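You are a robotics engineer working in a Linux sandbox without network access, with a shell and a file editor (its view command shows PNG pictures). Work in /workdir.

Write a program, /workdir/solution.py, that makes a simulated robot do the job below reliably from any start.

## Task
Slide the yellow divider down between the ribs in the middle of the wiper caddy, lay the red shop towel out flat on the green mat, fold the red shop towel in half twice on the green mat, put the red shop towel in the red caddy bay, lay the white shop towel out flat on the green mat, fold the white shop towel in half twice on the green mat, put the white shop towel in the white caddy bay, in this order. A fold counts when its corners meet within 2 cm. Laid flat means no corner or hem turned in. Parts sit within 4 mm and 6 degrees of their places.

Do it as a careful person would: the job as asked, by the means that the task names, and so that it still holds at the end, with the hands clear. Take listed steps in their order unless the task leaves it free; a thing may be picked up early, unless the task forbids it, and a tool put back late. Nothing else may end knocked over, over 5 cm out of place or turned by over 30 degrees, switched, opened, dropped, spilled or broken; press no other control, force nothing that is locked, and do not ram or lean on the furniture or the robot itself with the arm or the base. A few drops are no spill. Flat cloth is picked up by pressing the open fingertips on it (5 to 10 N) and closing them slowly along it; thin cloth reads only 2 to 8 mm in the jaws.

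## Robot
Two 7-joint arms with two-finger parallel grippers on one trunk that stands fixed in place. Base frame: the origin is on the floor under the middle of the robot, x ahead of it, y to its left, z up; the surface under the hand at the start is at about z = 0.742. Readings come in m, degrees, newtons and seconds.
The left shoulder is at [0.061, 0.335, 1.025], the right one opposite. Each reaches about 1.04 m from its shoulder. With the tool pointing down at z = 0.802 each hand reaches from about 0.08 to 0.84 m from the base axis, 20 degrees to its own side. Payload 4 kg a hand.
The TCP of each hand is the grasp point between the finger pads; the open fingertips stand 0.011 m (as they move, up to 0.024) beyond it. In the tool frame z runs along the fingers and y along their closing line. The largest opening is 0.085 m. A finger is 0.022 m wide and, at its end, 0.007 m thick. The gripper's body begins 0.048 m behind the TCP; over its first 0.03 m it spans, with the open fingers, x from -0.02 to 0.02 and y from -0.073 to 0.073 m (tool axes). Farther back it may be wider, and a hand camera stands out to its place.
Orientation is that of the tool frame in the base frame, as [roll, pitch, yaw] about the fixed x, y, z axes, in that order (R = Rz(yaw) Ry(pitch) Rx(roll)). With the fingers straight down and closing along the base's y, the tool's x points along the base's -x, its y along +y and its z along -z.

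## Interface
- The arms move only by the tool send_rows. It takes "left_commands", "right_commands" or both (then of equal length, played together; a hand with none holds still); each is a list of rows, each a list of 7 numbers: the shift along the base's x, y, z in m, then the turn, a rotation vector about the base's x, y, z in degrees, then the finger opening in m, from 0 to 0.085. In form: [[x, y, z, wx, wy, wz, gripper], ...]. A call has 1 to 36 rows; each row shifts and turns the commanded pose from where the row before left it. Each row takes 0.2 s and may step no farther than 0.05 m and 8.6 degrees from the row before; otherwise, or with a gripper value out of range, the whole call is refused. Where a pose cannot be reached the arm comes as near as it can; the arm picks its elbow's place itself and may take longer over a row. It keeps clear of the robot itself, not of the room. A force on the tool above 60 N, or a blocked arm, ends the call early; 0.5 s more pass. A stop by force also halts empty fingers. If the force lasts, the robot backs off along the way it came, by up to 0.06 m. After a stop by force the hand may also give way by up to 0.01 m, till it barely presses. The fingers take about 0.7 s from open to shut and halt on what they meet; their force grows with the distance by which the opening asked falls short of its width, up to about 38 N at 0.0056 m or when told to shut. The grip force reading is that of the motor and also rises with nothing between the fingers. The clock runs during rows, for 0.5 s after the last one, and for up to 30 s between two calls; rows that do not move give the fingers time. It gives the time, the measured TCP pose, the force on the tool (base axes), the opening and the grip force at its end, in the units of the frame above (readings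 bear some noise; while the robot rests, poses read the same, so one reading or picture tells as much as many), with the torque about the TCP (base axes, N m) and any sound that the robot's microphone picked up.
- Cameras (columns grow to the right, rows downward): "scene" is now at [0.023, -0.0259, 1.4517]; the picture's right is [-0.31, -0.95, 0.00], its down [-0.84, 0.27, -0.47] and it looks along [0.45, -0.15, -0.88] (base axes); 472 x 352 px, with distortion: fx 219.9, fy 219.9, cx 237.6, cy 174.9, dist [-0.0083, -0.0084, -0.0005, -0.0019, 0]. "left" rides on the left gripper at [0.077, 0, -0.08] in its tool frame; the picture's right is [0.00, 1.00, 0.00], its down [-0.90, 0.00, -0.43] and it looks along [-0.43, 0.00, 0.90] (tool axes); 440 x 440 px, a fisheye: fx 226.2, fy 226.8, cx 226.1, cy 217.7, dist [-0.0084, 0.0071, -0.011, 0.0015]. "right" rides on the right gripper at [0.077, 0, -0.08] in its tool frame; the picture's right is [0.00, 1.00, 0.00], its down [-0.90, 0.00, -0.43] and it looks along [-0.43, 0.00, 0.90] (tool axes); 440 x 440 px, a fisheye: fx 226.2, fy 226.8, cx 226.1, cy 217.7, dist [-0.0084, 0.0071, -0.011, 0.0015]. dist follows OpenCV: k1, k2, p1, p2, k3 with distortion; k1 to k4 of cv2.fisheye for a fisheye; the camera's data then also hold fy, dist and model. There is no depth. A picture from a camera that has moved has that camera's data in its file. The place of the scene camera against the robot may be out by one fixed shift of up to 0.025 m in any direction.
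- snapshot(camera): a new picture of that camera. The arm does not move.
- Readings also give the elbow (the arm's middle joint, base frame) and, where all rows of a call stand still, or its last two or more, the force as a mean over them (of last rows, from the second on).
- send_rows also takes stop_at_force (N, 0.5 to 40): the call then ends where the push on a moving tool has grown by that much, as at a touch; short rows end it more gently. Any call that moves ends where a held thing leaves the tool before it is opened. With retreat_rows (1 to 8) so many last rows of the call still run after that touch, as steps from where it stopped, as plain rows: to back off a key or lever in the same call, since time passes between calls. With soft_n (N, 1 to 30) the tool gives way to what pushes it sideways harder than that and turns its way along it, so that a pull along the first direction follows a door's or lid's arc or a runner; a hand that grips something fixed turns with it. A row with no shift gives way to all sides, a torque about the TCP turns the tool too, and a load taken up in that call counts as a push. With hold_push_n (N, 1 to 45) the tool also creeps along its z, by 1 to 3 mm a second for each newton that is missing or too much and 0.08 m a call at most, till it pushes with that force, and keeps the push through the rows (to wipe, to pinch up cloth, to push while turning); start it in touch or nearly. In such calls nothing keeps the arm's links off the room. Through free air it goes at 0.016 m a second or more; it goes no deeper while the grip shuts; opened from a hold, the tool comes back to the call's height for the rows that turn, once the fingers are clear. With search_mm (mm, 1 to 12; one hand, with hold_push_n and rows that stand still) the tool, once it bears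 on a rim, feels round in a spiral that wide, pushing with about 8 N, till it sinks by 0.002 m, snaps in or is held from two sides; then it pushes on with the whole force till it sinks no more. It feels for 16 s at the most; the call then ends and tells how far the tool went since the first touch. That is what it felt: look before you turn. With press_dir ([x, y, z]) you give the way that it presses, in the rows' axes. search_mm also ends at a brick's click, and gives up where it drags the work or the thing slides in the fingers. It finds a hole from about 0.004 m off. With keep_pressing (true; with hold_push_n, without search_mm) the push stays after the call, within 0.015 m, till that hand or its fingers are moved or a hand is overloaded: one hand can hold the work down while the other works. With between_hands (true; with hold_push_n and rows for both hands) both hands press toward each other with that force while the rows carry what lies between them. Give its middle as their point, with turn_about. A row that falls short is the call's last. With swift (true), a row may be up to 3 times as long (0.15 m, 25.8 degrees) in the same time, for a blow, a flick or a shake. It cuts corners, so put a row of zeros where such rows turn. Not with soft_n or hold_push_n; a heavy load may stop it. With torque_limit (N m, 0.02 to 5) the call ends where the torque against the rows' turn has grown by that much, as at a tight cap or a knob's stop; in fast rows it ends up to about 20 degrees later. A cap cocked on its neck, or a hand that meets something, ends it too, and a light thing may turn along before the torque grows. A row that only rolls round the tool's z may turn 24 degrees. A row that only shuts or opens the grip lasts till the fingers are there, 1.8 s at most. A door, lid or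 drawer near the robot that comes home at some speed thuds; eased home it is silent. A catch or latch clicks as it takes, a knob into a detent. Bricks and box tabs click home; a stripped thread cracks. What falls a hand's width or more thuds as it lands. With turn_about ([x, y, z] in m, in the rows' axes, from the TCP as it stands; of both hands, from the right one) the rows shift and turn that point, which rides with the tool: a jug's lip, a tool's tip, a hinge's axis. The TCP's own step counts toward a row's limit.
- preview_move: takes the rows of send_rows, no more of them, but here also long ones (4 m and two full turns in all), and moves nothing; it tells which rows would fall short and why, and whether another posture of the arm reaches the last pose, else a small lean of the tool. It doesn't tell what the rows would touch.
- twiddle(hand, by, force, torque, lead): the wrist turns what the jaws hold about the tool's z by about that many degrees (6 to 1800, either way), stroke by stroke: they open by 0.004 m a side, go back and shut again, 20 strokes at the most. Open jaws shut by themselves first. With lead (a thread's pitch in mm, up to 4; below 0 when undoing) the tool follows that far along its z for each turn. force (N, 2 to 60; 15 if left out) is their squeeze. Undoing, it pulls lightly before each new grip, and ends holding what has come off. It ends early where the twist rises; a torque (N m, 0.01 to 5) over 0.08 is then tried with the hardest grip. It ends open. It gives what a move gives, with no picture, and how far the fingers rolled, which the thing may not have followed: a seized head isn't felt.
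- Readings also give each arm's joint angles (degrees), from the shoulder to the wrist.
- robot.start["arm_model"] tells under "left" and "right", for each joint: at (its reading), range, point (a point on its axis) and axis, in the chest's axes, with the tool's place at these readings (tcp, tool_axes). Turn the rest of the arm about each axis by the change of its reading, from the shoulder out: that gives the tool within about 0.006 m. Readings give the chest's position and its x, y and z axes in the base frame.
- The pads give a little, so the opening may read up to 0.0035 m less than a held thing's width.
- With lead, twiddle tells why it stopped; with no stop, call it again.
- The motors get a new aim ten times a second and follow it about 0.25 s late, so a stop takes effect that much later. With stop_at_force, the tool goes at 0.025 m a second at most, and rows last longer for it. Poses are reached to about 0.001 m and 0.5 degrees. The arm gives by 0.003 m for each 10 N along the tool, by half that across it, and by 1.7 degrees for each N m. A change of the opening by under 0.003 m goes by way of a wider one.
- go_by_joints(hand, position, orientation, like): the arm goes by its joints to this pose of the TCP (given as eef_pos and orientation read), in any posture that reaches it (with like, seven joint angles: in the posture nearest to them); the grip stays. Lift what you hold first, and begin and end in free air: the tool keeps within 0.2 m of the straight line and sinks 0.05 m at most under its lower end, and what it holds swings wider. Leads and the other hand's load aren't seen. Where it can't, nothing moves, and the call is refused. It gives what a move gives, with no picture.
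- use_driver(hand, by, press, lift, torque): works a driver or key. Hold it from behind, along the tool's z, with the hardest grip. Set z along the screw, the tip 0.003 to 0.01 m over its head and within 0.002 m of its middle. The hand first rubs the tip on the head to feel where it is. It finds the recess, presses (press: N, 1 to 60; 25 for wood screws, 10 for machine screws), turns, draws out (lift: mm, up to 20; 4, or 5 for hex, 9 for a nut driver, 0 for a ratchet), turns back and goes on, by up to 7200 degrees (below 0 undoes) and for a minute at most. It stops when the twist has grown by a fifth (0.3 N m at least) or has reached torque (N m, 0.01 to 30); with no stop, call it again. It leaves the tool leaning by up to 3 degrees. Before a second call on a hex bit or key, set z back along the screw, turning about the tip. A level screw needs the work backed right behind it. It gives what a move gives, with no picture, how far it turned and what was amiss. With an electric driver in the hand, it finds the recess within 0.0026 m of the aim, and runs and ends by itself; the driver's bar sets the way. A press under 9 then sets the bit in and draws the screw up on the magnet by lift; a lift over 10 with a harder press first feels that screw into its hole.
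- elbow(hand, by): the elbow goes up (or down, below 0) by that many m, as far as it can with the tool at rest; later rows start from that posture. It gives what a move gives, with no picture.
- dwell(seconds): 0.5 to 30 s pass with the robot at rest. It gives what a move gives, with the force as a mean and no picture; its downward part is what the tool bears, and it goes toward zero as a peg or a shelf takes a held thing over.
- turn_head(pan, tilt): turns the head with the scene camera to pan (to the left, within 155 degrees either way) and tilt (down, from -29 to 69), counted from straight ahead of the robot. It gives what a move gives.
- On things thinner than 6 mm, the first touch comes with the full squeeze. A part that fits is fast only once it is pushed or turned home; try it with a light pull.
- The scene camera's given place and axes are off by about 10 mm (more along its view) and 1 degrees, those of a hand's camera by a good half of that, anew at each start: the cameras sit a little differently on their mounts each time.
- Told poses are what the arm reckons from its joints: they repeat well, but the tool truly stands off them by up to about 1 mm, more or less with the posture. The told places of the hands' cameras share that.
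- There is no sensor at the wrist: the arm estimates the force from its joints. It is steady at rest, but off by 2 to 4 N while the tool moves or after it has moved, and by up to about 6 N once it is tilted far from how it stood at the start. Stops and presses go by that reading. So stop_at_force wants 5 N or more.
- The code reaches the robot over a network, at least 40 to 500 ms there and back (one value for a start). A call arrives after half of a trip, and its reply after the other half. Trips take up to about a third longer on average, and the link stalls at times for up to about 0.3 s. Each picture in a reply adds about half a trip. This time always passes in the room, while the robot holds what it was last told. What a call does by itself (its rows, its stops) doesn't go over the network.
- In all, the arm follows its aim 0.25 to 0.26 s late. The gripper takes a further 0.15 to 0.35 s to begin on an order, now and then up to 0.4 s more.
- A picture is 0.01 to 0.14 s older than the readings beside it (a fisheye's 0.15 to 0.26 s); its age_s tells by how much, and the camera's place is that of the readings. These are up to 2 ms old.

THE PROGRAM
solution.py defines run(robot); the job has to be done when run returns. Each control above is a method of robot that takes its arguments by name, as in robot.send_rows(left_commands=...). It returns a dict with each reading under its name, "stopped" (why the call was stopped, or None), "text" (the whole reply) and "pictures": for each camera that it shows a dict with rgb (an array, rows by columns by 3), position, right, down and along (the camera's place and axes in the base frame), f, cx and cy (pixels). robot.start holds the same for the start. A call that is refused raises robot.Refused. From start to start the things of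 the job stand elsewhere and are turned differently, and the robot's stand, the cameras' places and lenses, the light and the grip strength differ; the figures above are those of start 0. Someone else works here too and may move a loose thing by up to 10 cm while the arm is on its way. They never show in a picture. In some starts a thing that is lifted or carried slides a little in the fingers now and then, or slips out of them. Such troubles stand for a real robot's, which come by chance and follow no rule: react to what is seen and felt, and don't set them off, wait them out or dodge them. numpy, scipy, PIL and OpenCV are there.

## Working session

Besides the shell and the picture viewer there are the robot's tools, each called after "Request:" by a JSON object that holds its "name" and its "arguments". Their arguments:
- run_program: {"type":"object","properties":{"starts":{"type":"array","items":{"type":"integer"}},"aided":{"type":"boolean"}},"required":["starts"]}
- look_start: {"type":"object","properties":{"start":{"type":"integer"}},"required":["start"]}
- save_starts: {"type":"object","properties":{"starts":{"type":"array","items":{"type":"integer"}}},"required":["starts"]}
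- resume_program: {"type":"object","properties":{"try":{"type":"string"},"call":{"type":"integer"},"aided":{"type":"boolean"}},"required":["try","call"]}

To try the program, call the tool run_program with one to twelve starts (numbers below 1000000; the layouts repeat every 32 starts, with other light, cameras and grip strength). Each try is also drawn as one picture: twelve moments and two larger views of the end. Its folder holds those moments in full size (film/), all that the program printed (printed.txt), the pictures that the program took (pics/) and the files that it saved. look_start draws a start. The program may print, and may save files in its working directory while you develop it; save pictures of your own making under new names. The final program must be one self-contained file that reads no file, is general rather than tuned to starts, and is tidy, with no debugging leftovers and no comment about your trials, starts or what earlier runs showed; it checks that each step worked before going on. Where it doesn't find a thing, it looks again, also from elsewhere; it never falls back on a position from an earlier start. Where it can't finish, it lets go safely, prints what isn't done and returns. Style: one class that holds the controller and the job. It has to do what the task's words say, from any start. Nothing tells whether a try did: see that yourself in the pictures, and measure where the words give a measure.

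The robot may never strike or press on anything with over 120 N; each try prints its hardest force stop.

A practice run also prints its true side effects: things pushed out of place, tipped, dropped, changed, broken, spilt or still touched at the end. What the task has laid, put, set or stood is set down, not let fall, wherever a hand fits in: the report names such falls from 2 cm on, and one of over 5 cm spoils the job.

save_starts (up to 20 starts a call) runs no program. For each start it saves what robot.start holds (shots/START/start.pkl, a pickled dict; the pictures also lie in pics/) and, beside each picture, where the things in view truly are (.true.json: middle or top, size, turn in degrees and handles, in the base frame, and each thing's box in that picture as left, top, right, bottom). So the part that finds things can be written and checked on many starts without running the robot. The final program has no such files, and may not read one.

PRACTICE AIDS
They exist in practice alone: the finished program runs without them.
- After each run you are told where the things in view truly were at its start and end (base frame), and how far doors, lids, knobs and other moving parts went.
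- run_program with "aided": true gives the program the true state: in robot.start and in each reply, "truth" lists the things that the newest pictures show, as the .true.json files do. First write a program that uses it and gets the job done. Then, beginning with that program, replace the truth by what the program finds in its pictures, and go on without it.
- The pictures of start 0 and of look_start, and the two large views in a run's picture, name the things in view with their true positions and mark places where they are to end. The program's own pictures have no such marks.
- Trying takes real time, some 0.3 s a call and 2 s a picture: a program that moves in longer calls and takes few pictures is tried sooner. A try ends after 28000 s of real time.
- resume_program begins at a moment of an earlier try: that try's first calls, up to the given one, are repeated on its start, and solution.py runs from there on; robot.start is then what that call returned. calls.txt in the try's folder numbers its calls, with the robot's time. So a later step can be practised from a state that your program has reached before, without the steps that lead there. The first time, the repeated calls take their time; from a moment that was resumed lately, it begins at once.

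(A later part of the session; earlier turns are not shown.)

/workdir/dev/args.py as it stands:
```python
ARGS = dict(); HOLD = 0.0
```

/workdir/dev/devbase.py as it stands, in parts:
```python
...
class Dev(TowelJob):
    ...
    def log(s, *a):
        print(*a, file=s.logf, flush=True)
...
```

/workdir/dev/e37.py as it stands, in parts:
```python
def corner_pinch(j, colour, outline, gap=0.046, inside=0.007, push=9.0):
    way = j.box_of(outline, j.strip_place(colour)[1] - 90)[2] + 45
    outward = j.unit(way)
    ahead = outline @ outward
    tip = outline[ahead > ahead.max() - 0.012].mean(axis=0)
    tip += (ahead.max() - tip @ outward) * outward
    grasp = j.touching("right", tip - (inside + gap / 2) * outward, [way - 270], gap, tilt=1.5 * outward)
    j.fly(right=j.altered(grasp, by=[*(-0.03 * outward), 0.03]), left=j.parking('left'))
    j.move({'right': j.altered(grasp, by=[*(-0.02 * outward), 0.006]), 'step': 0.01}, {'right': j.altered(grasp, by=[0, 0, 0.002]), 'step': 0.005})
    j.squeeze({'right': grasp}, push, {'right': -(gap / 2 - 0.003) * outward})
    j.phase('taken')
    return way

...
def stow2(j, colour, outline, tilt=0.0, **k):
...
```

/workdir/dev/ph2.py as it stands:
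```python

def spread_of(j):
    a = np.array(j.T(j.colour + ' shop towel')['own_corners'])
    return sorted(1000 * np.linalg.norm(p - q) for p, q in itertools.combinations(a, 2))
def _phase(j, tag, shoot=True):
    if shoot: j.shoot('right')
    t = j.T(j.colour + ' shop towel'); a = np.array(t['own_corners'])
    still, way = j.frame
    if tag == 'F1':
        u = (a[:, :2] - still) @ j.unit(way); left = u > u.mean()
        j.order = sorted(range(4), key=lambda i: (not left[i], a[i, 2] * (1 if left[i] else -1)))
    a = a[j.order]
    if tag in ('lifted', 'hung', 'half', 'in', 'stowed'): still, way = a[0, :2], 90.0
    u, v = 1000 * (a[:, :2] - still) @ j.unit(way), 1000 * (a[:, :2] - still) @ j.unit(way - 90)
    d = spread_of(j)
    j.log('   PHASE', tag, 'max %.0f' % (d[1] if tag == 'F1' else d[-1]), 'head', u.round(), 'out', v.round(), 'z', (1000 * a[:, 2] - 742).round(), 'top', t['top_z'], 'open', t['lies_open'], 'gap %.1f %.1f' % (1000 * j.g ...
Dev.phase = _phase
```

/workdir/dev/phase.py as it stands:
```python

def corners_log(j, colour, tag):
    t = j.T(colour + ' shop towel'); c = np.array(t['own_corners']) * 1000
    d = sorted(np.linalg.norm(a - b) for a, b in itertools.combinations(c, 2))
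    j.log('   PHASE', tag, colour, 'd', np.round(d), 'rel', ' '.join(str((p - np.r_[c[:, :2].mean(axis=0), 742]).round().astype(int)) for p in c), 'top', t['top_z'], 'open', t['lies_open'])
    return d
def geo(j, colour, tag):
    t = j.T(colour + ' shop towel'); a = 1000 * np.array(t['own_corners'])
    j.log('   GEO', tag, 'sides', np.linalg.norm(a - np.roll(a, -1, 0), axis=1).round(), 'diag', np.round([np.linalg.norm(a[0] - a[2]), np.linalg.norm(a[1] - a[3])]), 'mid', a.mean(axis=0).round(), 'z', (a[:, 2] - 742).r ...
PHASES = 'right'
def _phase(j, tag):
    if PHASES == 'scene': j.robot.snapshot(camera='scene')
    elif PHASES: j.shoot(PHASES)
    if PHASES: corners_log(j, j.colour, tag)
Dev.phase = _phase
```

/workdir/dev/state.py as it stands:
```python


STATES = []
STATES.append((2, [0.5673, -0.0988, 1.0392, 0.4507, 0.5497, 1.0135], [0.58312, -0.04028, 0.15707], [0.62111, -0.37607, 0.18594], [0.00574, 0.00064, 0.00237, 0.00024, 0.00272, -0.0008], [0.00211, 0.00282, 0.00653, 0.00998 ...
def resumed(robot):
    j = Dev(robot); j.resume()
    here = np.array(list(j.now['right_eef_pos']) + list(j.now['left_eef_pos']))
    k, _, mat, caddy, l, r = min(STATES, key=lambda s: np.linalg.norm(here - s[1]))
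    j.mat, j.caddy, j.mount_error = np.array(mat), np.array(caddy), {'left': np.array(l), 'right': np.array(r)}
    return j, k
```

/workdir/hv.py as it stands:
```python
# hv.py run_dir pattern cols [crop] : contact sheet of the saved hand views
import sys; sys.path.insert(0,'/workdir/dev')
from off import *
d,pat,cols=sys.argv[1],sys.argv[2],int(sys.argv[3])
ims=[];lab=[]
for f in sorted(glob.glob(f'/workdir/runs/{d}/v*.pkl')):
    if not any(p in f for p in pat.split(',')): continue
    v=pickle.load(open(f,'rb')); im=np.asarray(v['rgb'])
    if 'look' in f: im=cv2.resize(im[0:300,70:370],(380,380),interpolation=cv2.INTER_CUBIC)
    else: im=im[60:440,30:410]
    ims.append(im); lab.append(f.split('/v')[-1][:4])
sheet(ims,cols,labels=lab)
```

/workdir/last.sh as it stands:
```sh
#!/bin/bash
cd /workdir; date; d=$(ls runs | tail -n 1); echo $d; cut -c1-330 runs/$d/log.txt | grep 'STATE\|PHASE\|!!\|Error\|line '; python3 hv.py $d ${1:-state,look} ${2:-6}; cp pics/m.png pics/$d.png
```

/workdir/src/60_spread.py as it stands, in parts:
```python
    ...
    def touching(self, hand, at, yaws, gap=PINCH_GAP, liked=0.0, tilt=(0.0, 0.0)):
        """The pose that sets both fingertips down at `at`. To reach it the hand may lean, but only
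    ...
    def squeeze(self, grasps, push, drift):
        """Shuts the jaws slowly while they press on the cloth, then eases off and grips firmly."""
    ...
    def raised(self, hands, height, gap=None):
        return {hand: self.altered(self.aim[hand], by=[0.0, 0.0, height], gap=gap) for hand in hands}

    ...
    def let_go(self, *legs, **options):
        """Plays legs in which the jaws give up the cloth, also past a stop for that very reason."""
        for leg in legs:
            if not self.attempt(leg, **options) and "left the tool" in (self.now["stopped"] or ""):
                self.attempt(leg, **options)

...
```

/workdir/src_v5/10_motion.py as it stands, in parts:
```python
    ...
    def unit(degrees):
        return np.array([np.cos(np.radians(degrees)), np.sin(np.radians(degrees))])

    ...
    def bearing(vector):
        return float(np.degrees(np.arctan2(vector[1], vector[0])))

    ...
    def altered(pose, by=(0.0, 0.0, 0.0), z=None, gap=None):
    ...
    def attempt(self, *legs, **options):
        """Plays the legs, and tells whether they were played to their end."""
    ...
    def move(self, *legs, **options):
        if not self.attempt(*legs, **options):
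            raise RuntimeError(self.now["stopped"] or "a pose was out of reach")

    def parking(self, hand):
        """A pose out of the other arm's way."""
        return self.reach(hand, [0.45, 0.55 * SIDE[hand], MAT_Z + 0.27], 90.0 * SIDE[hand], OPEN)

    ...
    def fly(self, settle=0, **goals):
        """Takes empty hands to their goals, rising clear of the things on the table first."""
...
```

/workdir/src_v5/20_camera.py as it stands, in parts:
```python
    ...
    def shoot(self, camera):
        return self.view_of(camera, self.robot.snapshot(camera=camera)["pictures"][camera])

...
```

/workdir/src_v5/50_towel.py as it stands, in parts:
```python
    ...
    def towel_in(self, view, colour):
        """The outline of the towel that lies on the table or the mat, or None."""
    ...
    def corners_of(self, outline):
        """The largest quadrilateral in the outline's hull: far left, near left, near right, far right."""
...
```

View /workdir/pics/m.png

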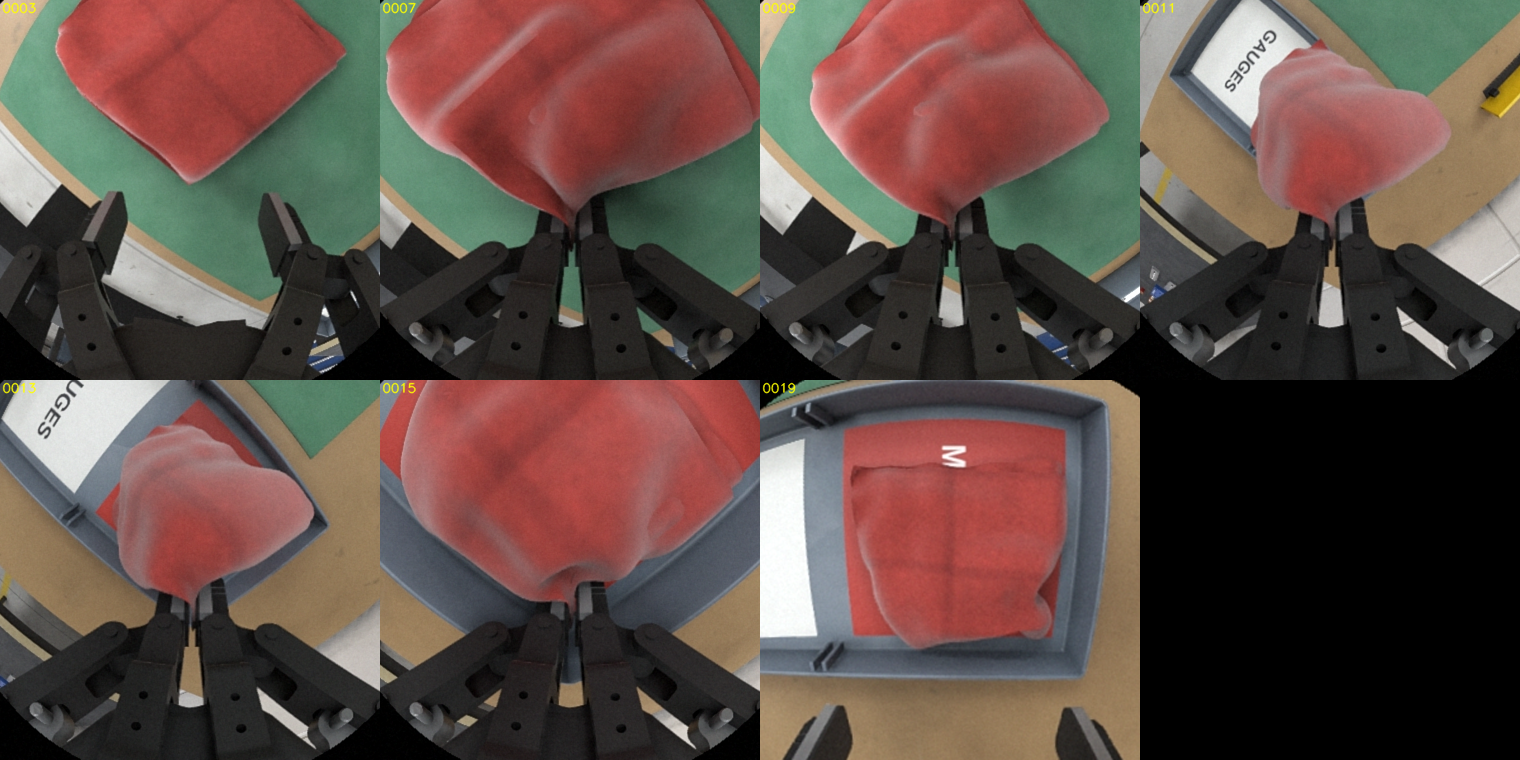

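```bash
cd /workdir && cat > dev/e42.py <<'EOF'
def run(robot):
    j, k = resumed(robot)
    j.colour = colour = 'red'
    try:
        o = j.towel_in(j.shoot('right'), colour)
        c = j.corners_of(o); j.frame = c[0], j.bearing(c[0] - c[3]); j.phase('F1', False)
        way = j.frame[1]; heading, out = j.unit(way), j.unit(way - 90)
        for along, push, gap in ((0.25, 28, 0.04), (0.15, 12, 0.04), (0.05, 19, 0.04)):
            at = c[3] + along * heading - 0.022 * out
            grasp = j.touching('right', at, [way - 270], gap)
            j.fly(right=j.altered(grasp, by=[0, 0, 0.02]), left=j.parking('left'))
            j.move({'right': grasp, 'step': 0.008})
            j.squeeze({'right': grasp}, push, {'right': (0, 0)})
            j.log('   PHASE push', push)
            j.phase('pinched')
            j.attempt({**j.raised(['right'], 0.045), 'step': 0.012})
            j.phase('up')
            j.attempt({**j.raised(['right'], -0.043), 'step': 0.012})
            j.let_go({**j.raised(['right'], 0.0, 0.045), 'rows': 4, 'ramp': True})
    except Exception:
        j.log(traceback.format_exc())
EOF
./mk.sh dev/state.py dev/phase.py dev/ph2.py dev/e35.py dev/e42.py dev/args.py && python3 dev/mock.py runs/058_start2/v0001*.pkl
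```

```text
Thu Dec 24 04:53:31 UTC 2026
10
mock time 34
```

Request:
{"name": "resume_program", "arguments": {"try": "042_start2", "call": 113, "aided": true}}

```text
start 2: the program ran to its end; ended at 351 s after 28 calls; force stops 0; side effects: shop wiper is still touched; picture: runs/066_start2/film.png
truly, at the start (base frame, m): yellow divider middle [0.848, -0.038, 0.774], turned -89.0 degrees; red shop towel middle [0.525, 0.362, 0.754], its own corners [[0.45, 0.425, 0.747], [0.475, 0.34, 0.766], [0.622, 0.301, 0.741], [0.58, 0.447, 0.741]], 27% lying open; green mat top [0.583, -0.04, 0.742], turned -90.0 degrees; red caddy bay top [0.72, -0.375, 0.744], turned -90.0 degrees; white shop towel middle [0.758, 0.326, 0.751], its own corners [[0.697, 0.214, 0.742], [0.844, 0.247, 0.741], [0.828, 0.402, 0.74], [0.708, 0.394, 0.759]], 33% lying open; white caddy bay top [0.52, -0.375, 0.744], turned -90.0 degrees; wiper caddy middle [0.62, -0.375, 0.762], turned -90.0 degrees
truly, at the end (base frame, m): yellow divider middle [0.848, -0.038, 0.774], turned -89.0 degrees; red shop towel middle [0.567, -0.036, 0.746], its own corners [[0.636, 0.109, 0.743], [0.619, -0.172, 0.743], [0.64, -0.133, 0.751], [0.646, 0.094, 0.743]], 49% lying open; green mat top [0.583, -0.04, 0.742], turned -90.0 degrees; red caddy bay top [0.72, -0.375, 0.744], turned -90.0 degrees; white shop towel middle [0.758, 0.326, 0.751], its own corners [[0.701, 0.207, 0.741], [0.844, 0.247, 0.741], [0.828, 0.402, 0.74], [0.707, 0.394, 0.76]], 34% lying open; white caddy bay top [0.52, -0.375, 0.744], turned -90.0 degrees; wiper caddy middle [0.62, -0.375, 0.762], turned -90.0 degrees; divider rest middle [0.848, -0.038, 0.751], turned -89.0 degrees
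```

```bash
cd /workdir && ./last.sh phase 2; grep squeeze runs/$(ls runs | tail -n 1)/log.txt | cut -c1-150
```

```text
066_start2
   PHASE F1 max 4 head [   5.    4. -294. -293.] out [-3.  1. -0.  1.] z [1. 1. 1. 1.] top 0.758 open 0.51 gap 84.8 84.8
   PHASE push 28
   PHASE pinched max 256 head [ -14.  -13. -269. -268.] out [12.  9.  9. 10.] z [1. 3. 1. 1.] top 0.758 open 0.48 gap 84.8 2.3
   PHASE up max 250 head [ -30.  -20. -269. -268.] out [ 8.  2.  9. 10.] z [ 8. 16.  1.  1.] top 0.788 open 0.47 gap 84.8 2.3
   PHASE push 12
   PHASE pinched max 272 head [   8.    6. -264. -252.] out [13. 12. 14. 16.] z [1. 2. 1. 1.] top 0.759 open 0.47 gap 84.8 1.6
   PHASE up max 272 head [   8.   -7. -264. -238.] out [13. 22. 13. 22.] z [1. 1. 1. 1.] top 0.799 open 0.47 gap 84.8 1.6
   PHASE push 19
   PHASE pinched max 267 head [  12.   -3. -255. -250.] out [13. 24. 11.  7.] z [ 1.  1.  1. 29.] top 0.773 open 0.47 gap 84.8 2.0
   PHASE up max 271 head [   2.  -13. -267. -248.] out [17. 27. -0.  7.] z [ 1.  1. 27. 65.] top 0.809 open 0.47 gap 84.8 2.0
[4] t=303.0 squeeze2<run | r12 [0.6033, 0.0713, 0.768] F=[-2.6, -3.7, 28.4] gap=5.2 g=7.0 j7=-27
[5] t=304.5 let_go<squeeze2 | r2 [0.6024, 0.0713, 0.7683] F=[2.0, -2.7, 14.1] gap=2.3 g=42.3 j7=-27
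[13] t=322.5 squeeze2<run | r12 [0.5991, -0.0301, 0.7679] F=[-0.7, -1.2, 12.1] gap=3.6 g=6.0 j7=-17
[14] t=324.0 let_go<squeeze2 | r2 [0.5985, -0.0297, 0.7677] F=[-1.5, 1.3, 6.1] gap=1.6 g=42.3 j7=-17
[22] t=343.0 squeeze2<run | r12 [0.6003, -0.1281, 0.7677] F=[-1.6, -0.2, 18.9] gap=4.3 g=6.0 j7=-7
[23] t=344.5 let_go<squeeze2 | r2 [0.5994, -0.1282, 0.7676] F=[1.4, 0.1, 11.8] gap=2.0 g=41.8 j7=-7
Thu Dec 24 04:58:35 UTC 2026
```

View /workdir/pics/m.png

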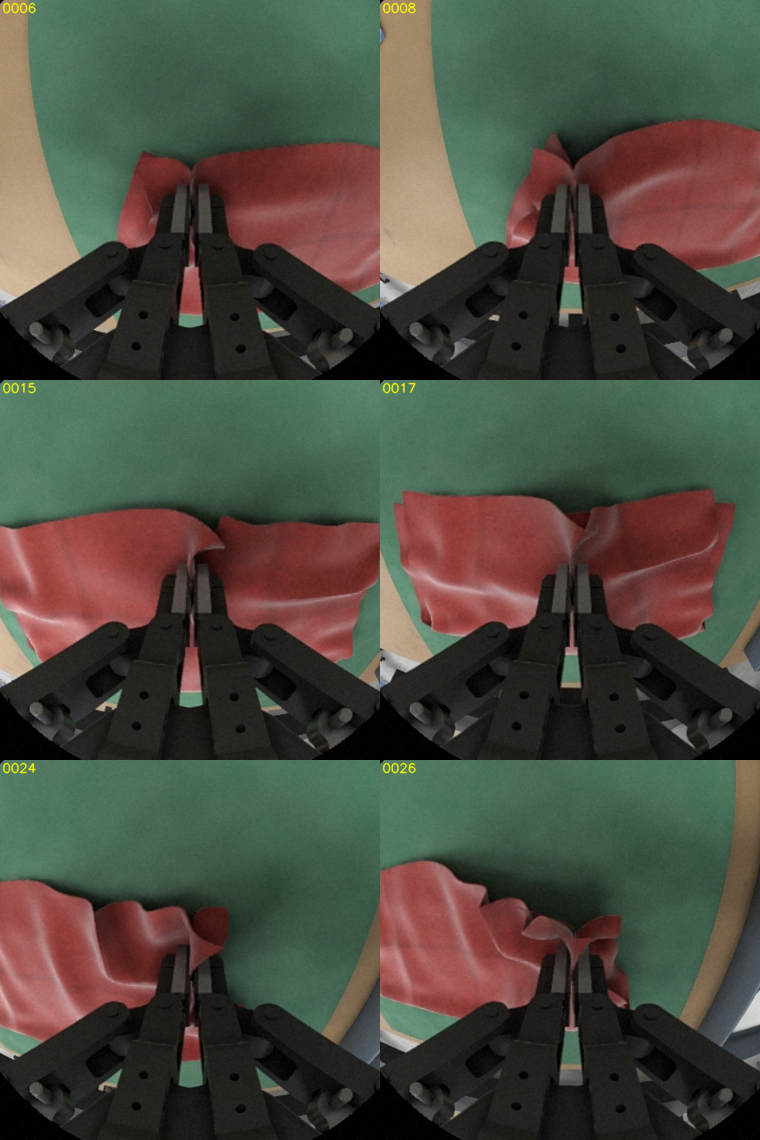

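```bash
cd /workdir && cat > dev/e43.py <<'EOF'
def run(robot):
    j, k = resumed(robot)
    j.colour = colour = 'red'
    try:
        o = j.towel_in(j.shoot('right'), colour)
        c = j.corners_of(o); j.frame = c[0], 90.0; j.order = [0, 3, 1, 2]; j.phase('F2', False)
        stow2(j, colour, o, **ARGS)
    except Exception:
        j.log(traceback.format_exc())
EOF
sed -i 's/def corner_pinch(j, colour, outline, gap=0.046, inside=0.007, push=9.0):/def corner_pinch(j, colour, outline, gap=0.046, inside=0.007, push=9.0, lean=1.5):/; s/tilt=1.5 \* outward/tilt=lean * outward/' dev/e37.py
echo "ARGS = dict(gap=0.04, inside=0.02, push=32.0, lean=0.0); HOLD = 0.0" > dev/args.py
./mk.sh dev/state.py dev/phase.py dev/ph2.py dev/e35.py dev/e37.py dev/e43.py dev/args.py && python3 dev/mock.py runs/061_start2/v0010*.pkl;  cut -c1-130 runs/066_start2/log.txt | sed -n 3,22p
```

```text
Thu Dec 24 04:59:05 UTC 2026
7
mock time 34
[2] t=293.2 fly<run | l14 [0.4499, 0.5495, 1.0116] F=[-1.1, 1.0, -2.7] gap=84.8 g=0.0 j7=123 | r14 [0.5959, 0.0699, 0.7882] F=[0.5
[3] t=294.4 run<<module> | r3 [0.5962, 0.0695, 0.7673] F=[0.3, 0.3, -1.4] gap=40.0 g=0.2 j7=-27
[4] t=303.0 squeeze2<run | r12 [0.6033, 0.0713, 0.768] F=[-2.6, -3.7, 28.4] gap=5.2 g=7.0 j7=-27
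[5] t=304.5 let_go<squeeze2 | r2 [0.6024, 0.0713, 0.7683] F=[2.0, -2.7, 14.1] gap=2.3 g=42.3 j7=-27
   PHASE push 28
[6] shoot right _phase_pinched
   PHASE pinched max 256 head [ -14.  -13. -269. -268.] out [12.  9.  9. 10.] z [1. 3. 1. 1.] top 0.758 open 0.48 gap 84.8 2.3
[7] t=306.0 run<<module> | r4 [0.5964, 0.0685, 0.7975] F=[-1.7, 0.9, -3.7] gap=2.3 g=41.3 j7=-28
[8] shoot right _phase_up
   PHASE up max 250 head [ -30.  -20. -269. -268.] out [ 8.  2.  9. 10.] z [ 8. 16.  1.  1.] top 0.788 open 0.47 gap 84.8 2.3
[9] t=307.4 run<<module> | r4 [0.5983, 0.0707, 0.768] F=[-3.9, -2.7, 16.4] gap=2.3 g=41.2 j7=-27
[10] t=309.8 let_go<run | r4 [0.5984, 0.0711, 0.7675] F=[-0.1, 1.4, -2.0] gap=45.2 g=0.0 j7=-27
[11] t=312.2 fly<run | l9 [0.4502, 0.5499, 1.0115] F=[-1.3, 0.6, -3.0] gap=84.8 g=0.0 j7=123 | r9 [0.5936, -0.033, 0.7745] F=[-1.6
[12] t=313.1 run<<module> | r2 [0.596, -0.0306, 0.7668] F=[-0.7, -0.3, -2.7] gap=40.0 g=0.0 j7=-17
[13] t=322.5 squeeze2<run | r12 [0.5991, -0.0301, 0.7679] F=[-0.7, -1.2, 12.1] gap=3.6 g=6.0 j7=-17
[14] t=324.0 let_go<squeeze2 | r2 [0.5985, -0.0297, 0.7677] F=[-1.5, 1.3, 6.1] gap=1.6 g=42.3 j7=-17
   PHASE push 12
[15] shoot right _phase_pinched
   PHASE pinched max 272 head [   8.    6. -264. -252.] out [13. 12. 14. 16.] z [1. 2. 1. 1.] top 0.759 open 0.47 gap 84.8 1.6
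[16] t=325.5 run<<module> | r4 [0.5957, -0.0307, 0.8074] F=[-0.1, -0.6, -3.0] gap=1.6 g=41.6 j7=-18
```

Request:
{"name": "resume_program", "arguments": {"try": "061_start2", "call": 147, "aided": true}}

```text
start 2: the program ran to its end; ended at 379 s after 18 calls; force stops 0; side effects: none; picture: runs/067_start2/film.png
truly, at the start (base frame, m): yellow divider middle [0.848, -0.038, 0.774], turned -89.0 degrees; red shop towel middle [0.525, 0.362, 0.754], its own corners [[0.45, 0.425, 0.747], [0.475, 0.34, 0.766], [0.622, 0.301, 0.741], [0.58, 0.447, 0.741]], 27% lying open; green mat top [0.583, -0.04, 0.742], turned -90.0 degrees; red caddy bay top [0.72, -0.375, 0.744], turned -90.0 degrees; white shop towel middle [0.758, 0.326, 0.751], its own corners [[0.697, 0.214, 0.742], [0.844, 0.247, 0.741], [0.828, 0.402, 0.74], [0.708, 0.394, 0.759]], 33% lying open; white caddy bay top [0.52, -0.375, 0.744], turned -90.0 degrees; wiper caddy middle [0.62, -0.375, 0.762], turned -90.0 degrees
truly, at the end (base frame, m): yellow divider middle [0.848, -0.038, 0.774], turned -89.0 degrees; red shop towel middle [0.686, -0.38, 0.757], its own corners [[0.653, -0.472, 0.745], [0.77, -0.318, 0.745], [0.667, -0.382, 0.745], [0.659, -0.28, 0.745]], 34% lying open; green mat top [0.583, -0.04, 0.742], turned -90.0 degrees; red caddy bay top [0.72, -0.375, 0.744], turned -90.0 degrees; white shop towel middle [0.758, 0.326, 0.751], its own corners [[0.701, 0.207, 0.741], [0.844, 0.247, 0.741], [0.828, 0.402, 0.74], [0.707, 0.394, 0.76]], 34% lying open; white caddy bay top [0.52, -0.375, 0.744], turned -90.0 degrees; wiper caddy middle [0.62, -0.375, 0.762], turned -90.0 degrees; divider rest middle [0.848, -0.038, 0.751], turned -89.0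 degrees
```

```bash
cd /workdir && ./last.sh phase,look 3; grep squeeze runs/$(ls runs | tail -n 1)/log.txt | cut -c1-150
```

```text
067_start2
   PHASE F2 max 14 head [-10.  -8.  -0.  -1.] out [-8. -3. -0. -3.] z [1. 1. 6. 1.] top 0.765 open 0.27 gap 85.1 85.1
   PHASE taken max 23 head [-17. -19. -11.  -6.] out [-11.  -7.   3.   9.] z [1. 1. 9. 1.] top 0.768 open 0.24 gap 85.1 1.6
   PHASE lifted max 22 head [ 0. -9. -6.  3.] out [ 0.  0. -4. 15.] z [ 1.  1. 10.  3.] top 0.782 open 0.26 gap 85.1 1.6
   PHASE hung max 238 head [  0. 184.  45.  85.] out [ 0.  3. 29. 10.] z [ 19.   3. 195.  22.] top 0.987 open 0.24 gap 85.1 1.6
   PHASE half max 178 head [  0. 178.  80.  79.] out [ 0. 11. 78. 16.] z [ 3.  3. 64.  3.] top 0.857 open 0.28 gap 85.1 1.6
   PHASE in max 192 head [  0. 192. 141.  90.] out [  0.   6. 110.  15.] z [3. 3. 2. 3.] top 0.791 open 0.33 gap 85.1 1.6
   PHASE stowed max 193 head [  0. 192. 154.  90.] out [  0.   6. 117.  14.] z [3. 3. 3. 3.] top 0.792 open 0.34 gap 85.1 85.1
[4] t=354.1 squeeze2<corner_pinch | r12 [0.583, 0.084, 0.7683] F=[4.6, 3.6, 29.8] gap=1.6 g=42.3 j7=-66
[5] t=355.1 let_go<squeeze2 | r2 [0.5804, 0.082, 0.7684] F=[4.5, 3.5, 18.2] gap=1.6 g=41.7 j7=-66
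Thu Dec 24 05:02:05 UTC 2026
```

View /workdir/pics/m.png

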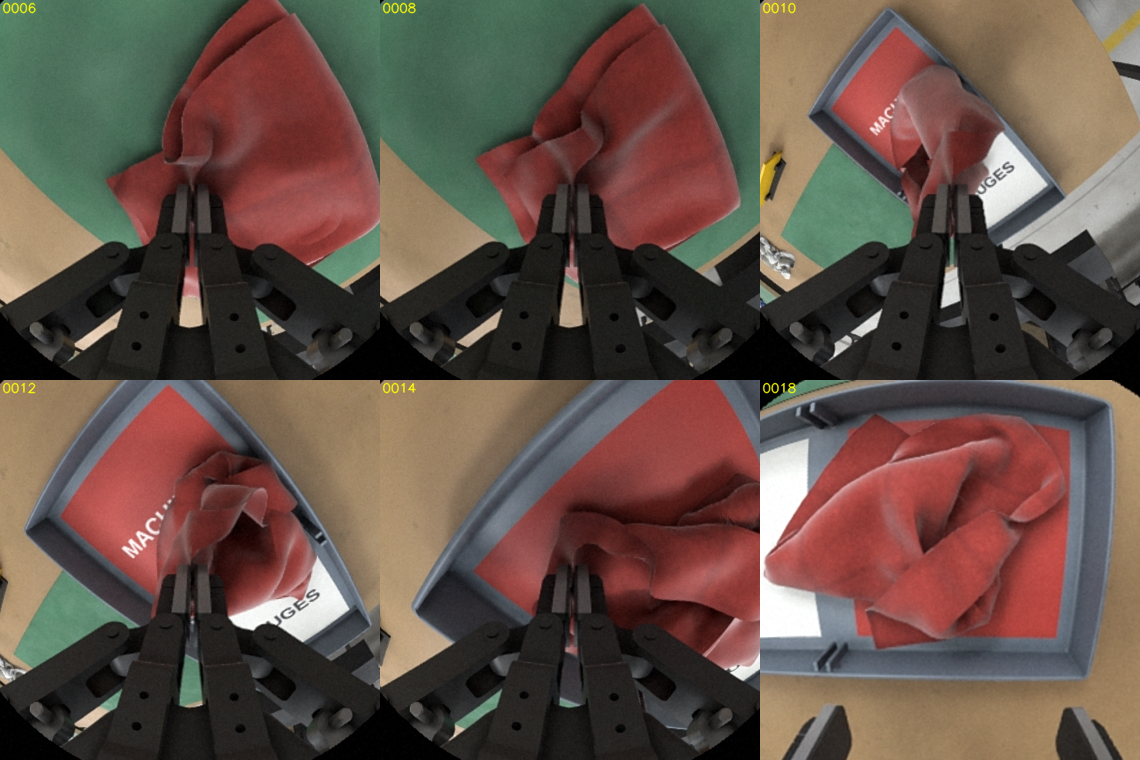

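```bash
cd /workdir && grep PHASE runs/050_start2/log.txt | cut -c1-150 | head -8; sed -n '/    def fold_again/,/def close_look/p' runs/050_start2/solution.py | tail -n 32; for k in 1 21; do grep -h PHASE runs/047_start$k/log.txt | grep -B3 -A3 taken | cut -c1-140; done; cat runs/048_start2/log.txt runs/049_start2/log.txt | grep -v '^\[' | cut -c1-150 | head -20
```

```text
   PHASE F1 max 4 head [   5.    4. -294. -293.] out [-3.  1. -0.  1.] z [1. 1. 1. 1.] top 0.758 open 0.51 gap 84.8
   PHASE pinched max 280 head [   2.   -1. -272. -274.] out [ -4.   1. -28. -27.] z [ 1.  1. 36. 39.] top 0.784 open 0.45 gap 2.3
   PHASE top max 183 head [   2.   -1. -157. -157.] out [ -4.   1. -10.  -5.] z [ 1.  1. 91. 91.] top 0.855 open 0.32 gap 2.0
   PHASE laid max 56 head [  2.  -1. -30. -36.] out [-4.  1. -8. -9.] z [ 1.  1. 32. 42.] top 0.788 open 0.26 gap 2.0
   PHASE F2 max 13 head [ 2. -1. -7.  6.] out [-4.  2. -7. -4.] z [1. 1. 9. 7.] top 0.772 open 0.26 gap 85.1
   PHASE smoothed max 12 head [ 9.  6. -0. 12.] out [-2.  3. -4. -2.] z [1. 1. 7. 9.] top 0.772 open 0.25 gap 85.1
   PHASE taken max 29 head [-1. -4. -7. -2.] out [ -0. -10.  -6.  -9.] z [ 1.  1. 29. 24.] top 0.782 open 0.23 gap 6.5
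   PHASE lifted max 30 head [ 0. -3. -4.  1.] out [ 0. -9. -4. -7.] z [33. 34. 62. 57.] top 0.816 open 0.22 gap 6.5
        """Takes the strip by its right end and turns that over onto the left end."""
        still, _, near, corner = self.corners_of(outline)
        way = self.bearing(still - corner)
        heading, out = self.unit(way), self.unit(way - 90)
        self.frame = still, way
        edge = corner + END_ASIDE * self.unit(self.bearing(near - corner))
        edge -= self.depth_in(outline, edge) * heading
        grasp = self.touching("right", edge + (END_GAP / 2 - END_BEYOND) * heading, [way - 270], END_GAP,
                              tilt=-END_LEAN * heading)
        self.pinch(colour, outline, {"right": grasp}, END_PUSH, END_DRIFT * (END_GAP / 2 - 0.003) * heading)
        self.phase('pinched')
        start = self.tip_of(self.aim["right"])[:2]
        end = still + ((edge - corner) @ out + END_AIM[1]) * out + (END_AIM[0] + END_BEYOND - END_GAP) * heading

        def pose(share, height, tilt, gap=0.0, farther=0.0):
            at = start + share * (end - start) + farther * heading
            return {"right": self.reach("right", [*at, TOUCH_Z + height], way - 270, gap, tilt * END_TILT * heading)}

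        self.carry({**pose(0.04, 0.025, 0), "step": 0.01}, {**pose(0.2, 0.7 * END_APEX, 0), "step": 0.015},
                   {**pose(0.45, END_APEX, 0.15), "step": 0.015})
        self.phase('top')
        self.carry({**pose(0.62, 0.9 * END_APEX, 0.5), "step": 0.015}, {**pose(0.85, 0.55 * END_APEX, 0.85), "step": 0.015},
                   {**pose(1.0, 0.012, 1.0), "step": 0.01})
        self.phase('laid')
        self.let_go({**pose(1.0, 0.02, 1.0, 0.04), "rows": 4, "ramp": True},
                    {**pose(1.0, 0.024, 1.0, 0.04, 0.03), "step": 0.008},
                    {**pose(1.0, 0.062, 0.7, 0.04, 0.045), "step": 0.01})
        self.close_look(colour, still - 0.05 * (heading + out), 'F2')
        self.smooth(still, way)
        return self.close_look(colour, still - 0.05 * (heading + out), 'smoothed')

    def close_look(self, colour, place, tag):
   PHASE laid max 65 head [ -8.   1. -48. -57.] out [-1.  1.  2.  4.] z [ 3.  5. 48. 27.] top 0.79 open 0.26 gap 3.3
   PHASE F2 max 30 head [ -8.   1.  -5. -23.] out [-1.  1. 10.  7.] z [ 2.  3.  1. 21.] top 0.765 open 0.27 gap 85.1
   PHASE jogged max 31 head [ -9.  -4.  -8. -25.] out [-2. -2. 11.  9.] z [ 1.  2.  1. 21.] top 0.765 open 0.27 gap 85.1
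   PHASE taken max 29 head [ -9.  -4.  -8. -24.] out [-2. -1. 11. 10.] z [ 1.  2.  1. 20.] top 0.768 open 0.23 gap 7.3
   PHASE lined max 43 head [  0.   3.  -8. -37.] out [0. 3. 6. 0.] z [ 1.  3.  1. 19.] top 0.776 open 0.26 gap 6.9
   PHASE in max 42 head [  0.   0. -10. -37.] out [ 0.  4.  8. 17.] z [ 4.  6.  4. 16.] top 0.773 open 0.26 gap 6.9
   PHASE stowed max 42 head [  0.   0. -10. -37.] out [ 0.  4.  7. 17.] z [ 4.  6.  4. 16.] top 0.766 open 0.28 gap 84.8
   PHASE laid max 67 head [ -9.  -3. -68. -69.] out [-3. -0. -2.  1.] z [ 1.  4. 18. 15.] top 0.802 open 0.27 gap 3.2
   PHASE F2 max 28 head [ -9.  -3.  -2. -13.] out [-3. -0. 10. 12.] z [ 1.  3.  7. 24.] top 0.766 open 0.27 gap 85.2
   PHASE jogged max 16 head [-9. -2. -1. -5.] out [-4. -5.  1.  3.] z [ 1.  1.  1. 14.] top 0.761 open 0.26 gap 85.2
   PHASE taken max 17 head [-3.  3.  4. -1.] out [-4. -3.  4.  6.] z [ 1.  1.  2. 15.] top 0.78 open 0.23 gap 2.4
   PHASE lined max 16 head [0. 7. 5. 0.] out [0. 1. 4. 8.] z [ 1.  2.  3. 15.] top 0.789 open 0.25 gap 2.4
   PHASE in max 27 head [  0.   3.   2. -10.] out [ 0.  3.  7. 21.] z [ 3.  5.  8. 16.] top 0.784 open 0.26 gap 2.4
   PHASE stowed max 28 head [  0.   3.   2. -11.] out [ 0.  3.  7. 22.] z [ 3.  5.  8. 16.] top 0.777 open 0.27 gap 85.2
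  STATE 90 {} 1.6/42N 1.6/42N 1.6/42N
  STATE -90 {} 4.9/12N 3.6/42N 3.6/42N
  STATE 180 {} 2.0/41N 2.0/42N 2.0/42N
  STATE 180 {} 2.0/42N 2.0/42N 2.0/42N
  STATE 180 {} 7.2/23N 2.0/42N 2.0/42N
  STATE g60 head [2. 3.] z [1. 1.] gap 60.8 F [0.1 2.  8.9] tipz 0.9
  STATE g45 head [2. 4.] z [1. 2.] gap 43.2 F [-0.6 -4.5 14.6] tipz 1.4
  STATE g30 head [17. 18.] z [5. 7.] gap 28.4 F [ 0.5 -1.1 10.9] tipz 1.0
  STATE g15 head [29. 29.] z [ 7. 10.] gap 14.8 F [-0.7 -4.8 10.8] tipz 1.6
  STATE g0 head [50. 51.] z [ 4. 10.] gap 3.2 F [ 0.3 -5.   9.5] tipz 1.3
  STATE up head [47. 50.] z [33. 37.] gap 3.2 F [ 0.4 -2.3 -3.9] tipz 27.9
  STATE wiped head [2. 3.] z [1. 1.] gap 46.4 F [0.4 1.4 1.6] tipz -0.8
  STATE g30 head [3. 4.] z [1. 1.] gap 30.1 F [-2.7  2.4 11.8] tipz 0.8
  STATE g15 head [5. 7.] z [3. 1.] gap 14.4 F [-0.2  0.8  9.3] tipz 0.9
  STATE g0 head [11. 13.] z [3. 1.] gap 3.6 F [-2.1  4.2 12.1] tipz 1.5
  STATE up head [26. 32.] z [23. 21.] gap 2.3 F [-0.3  0.  -2.4] tipz 25.2
```

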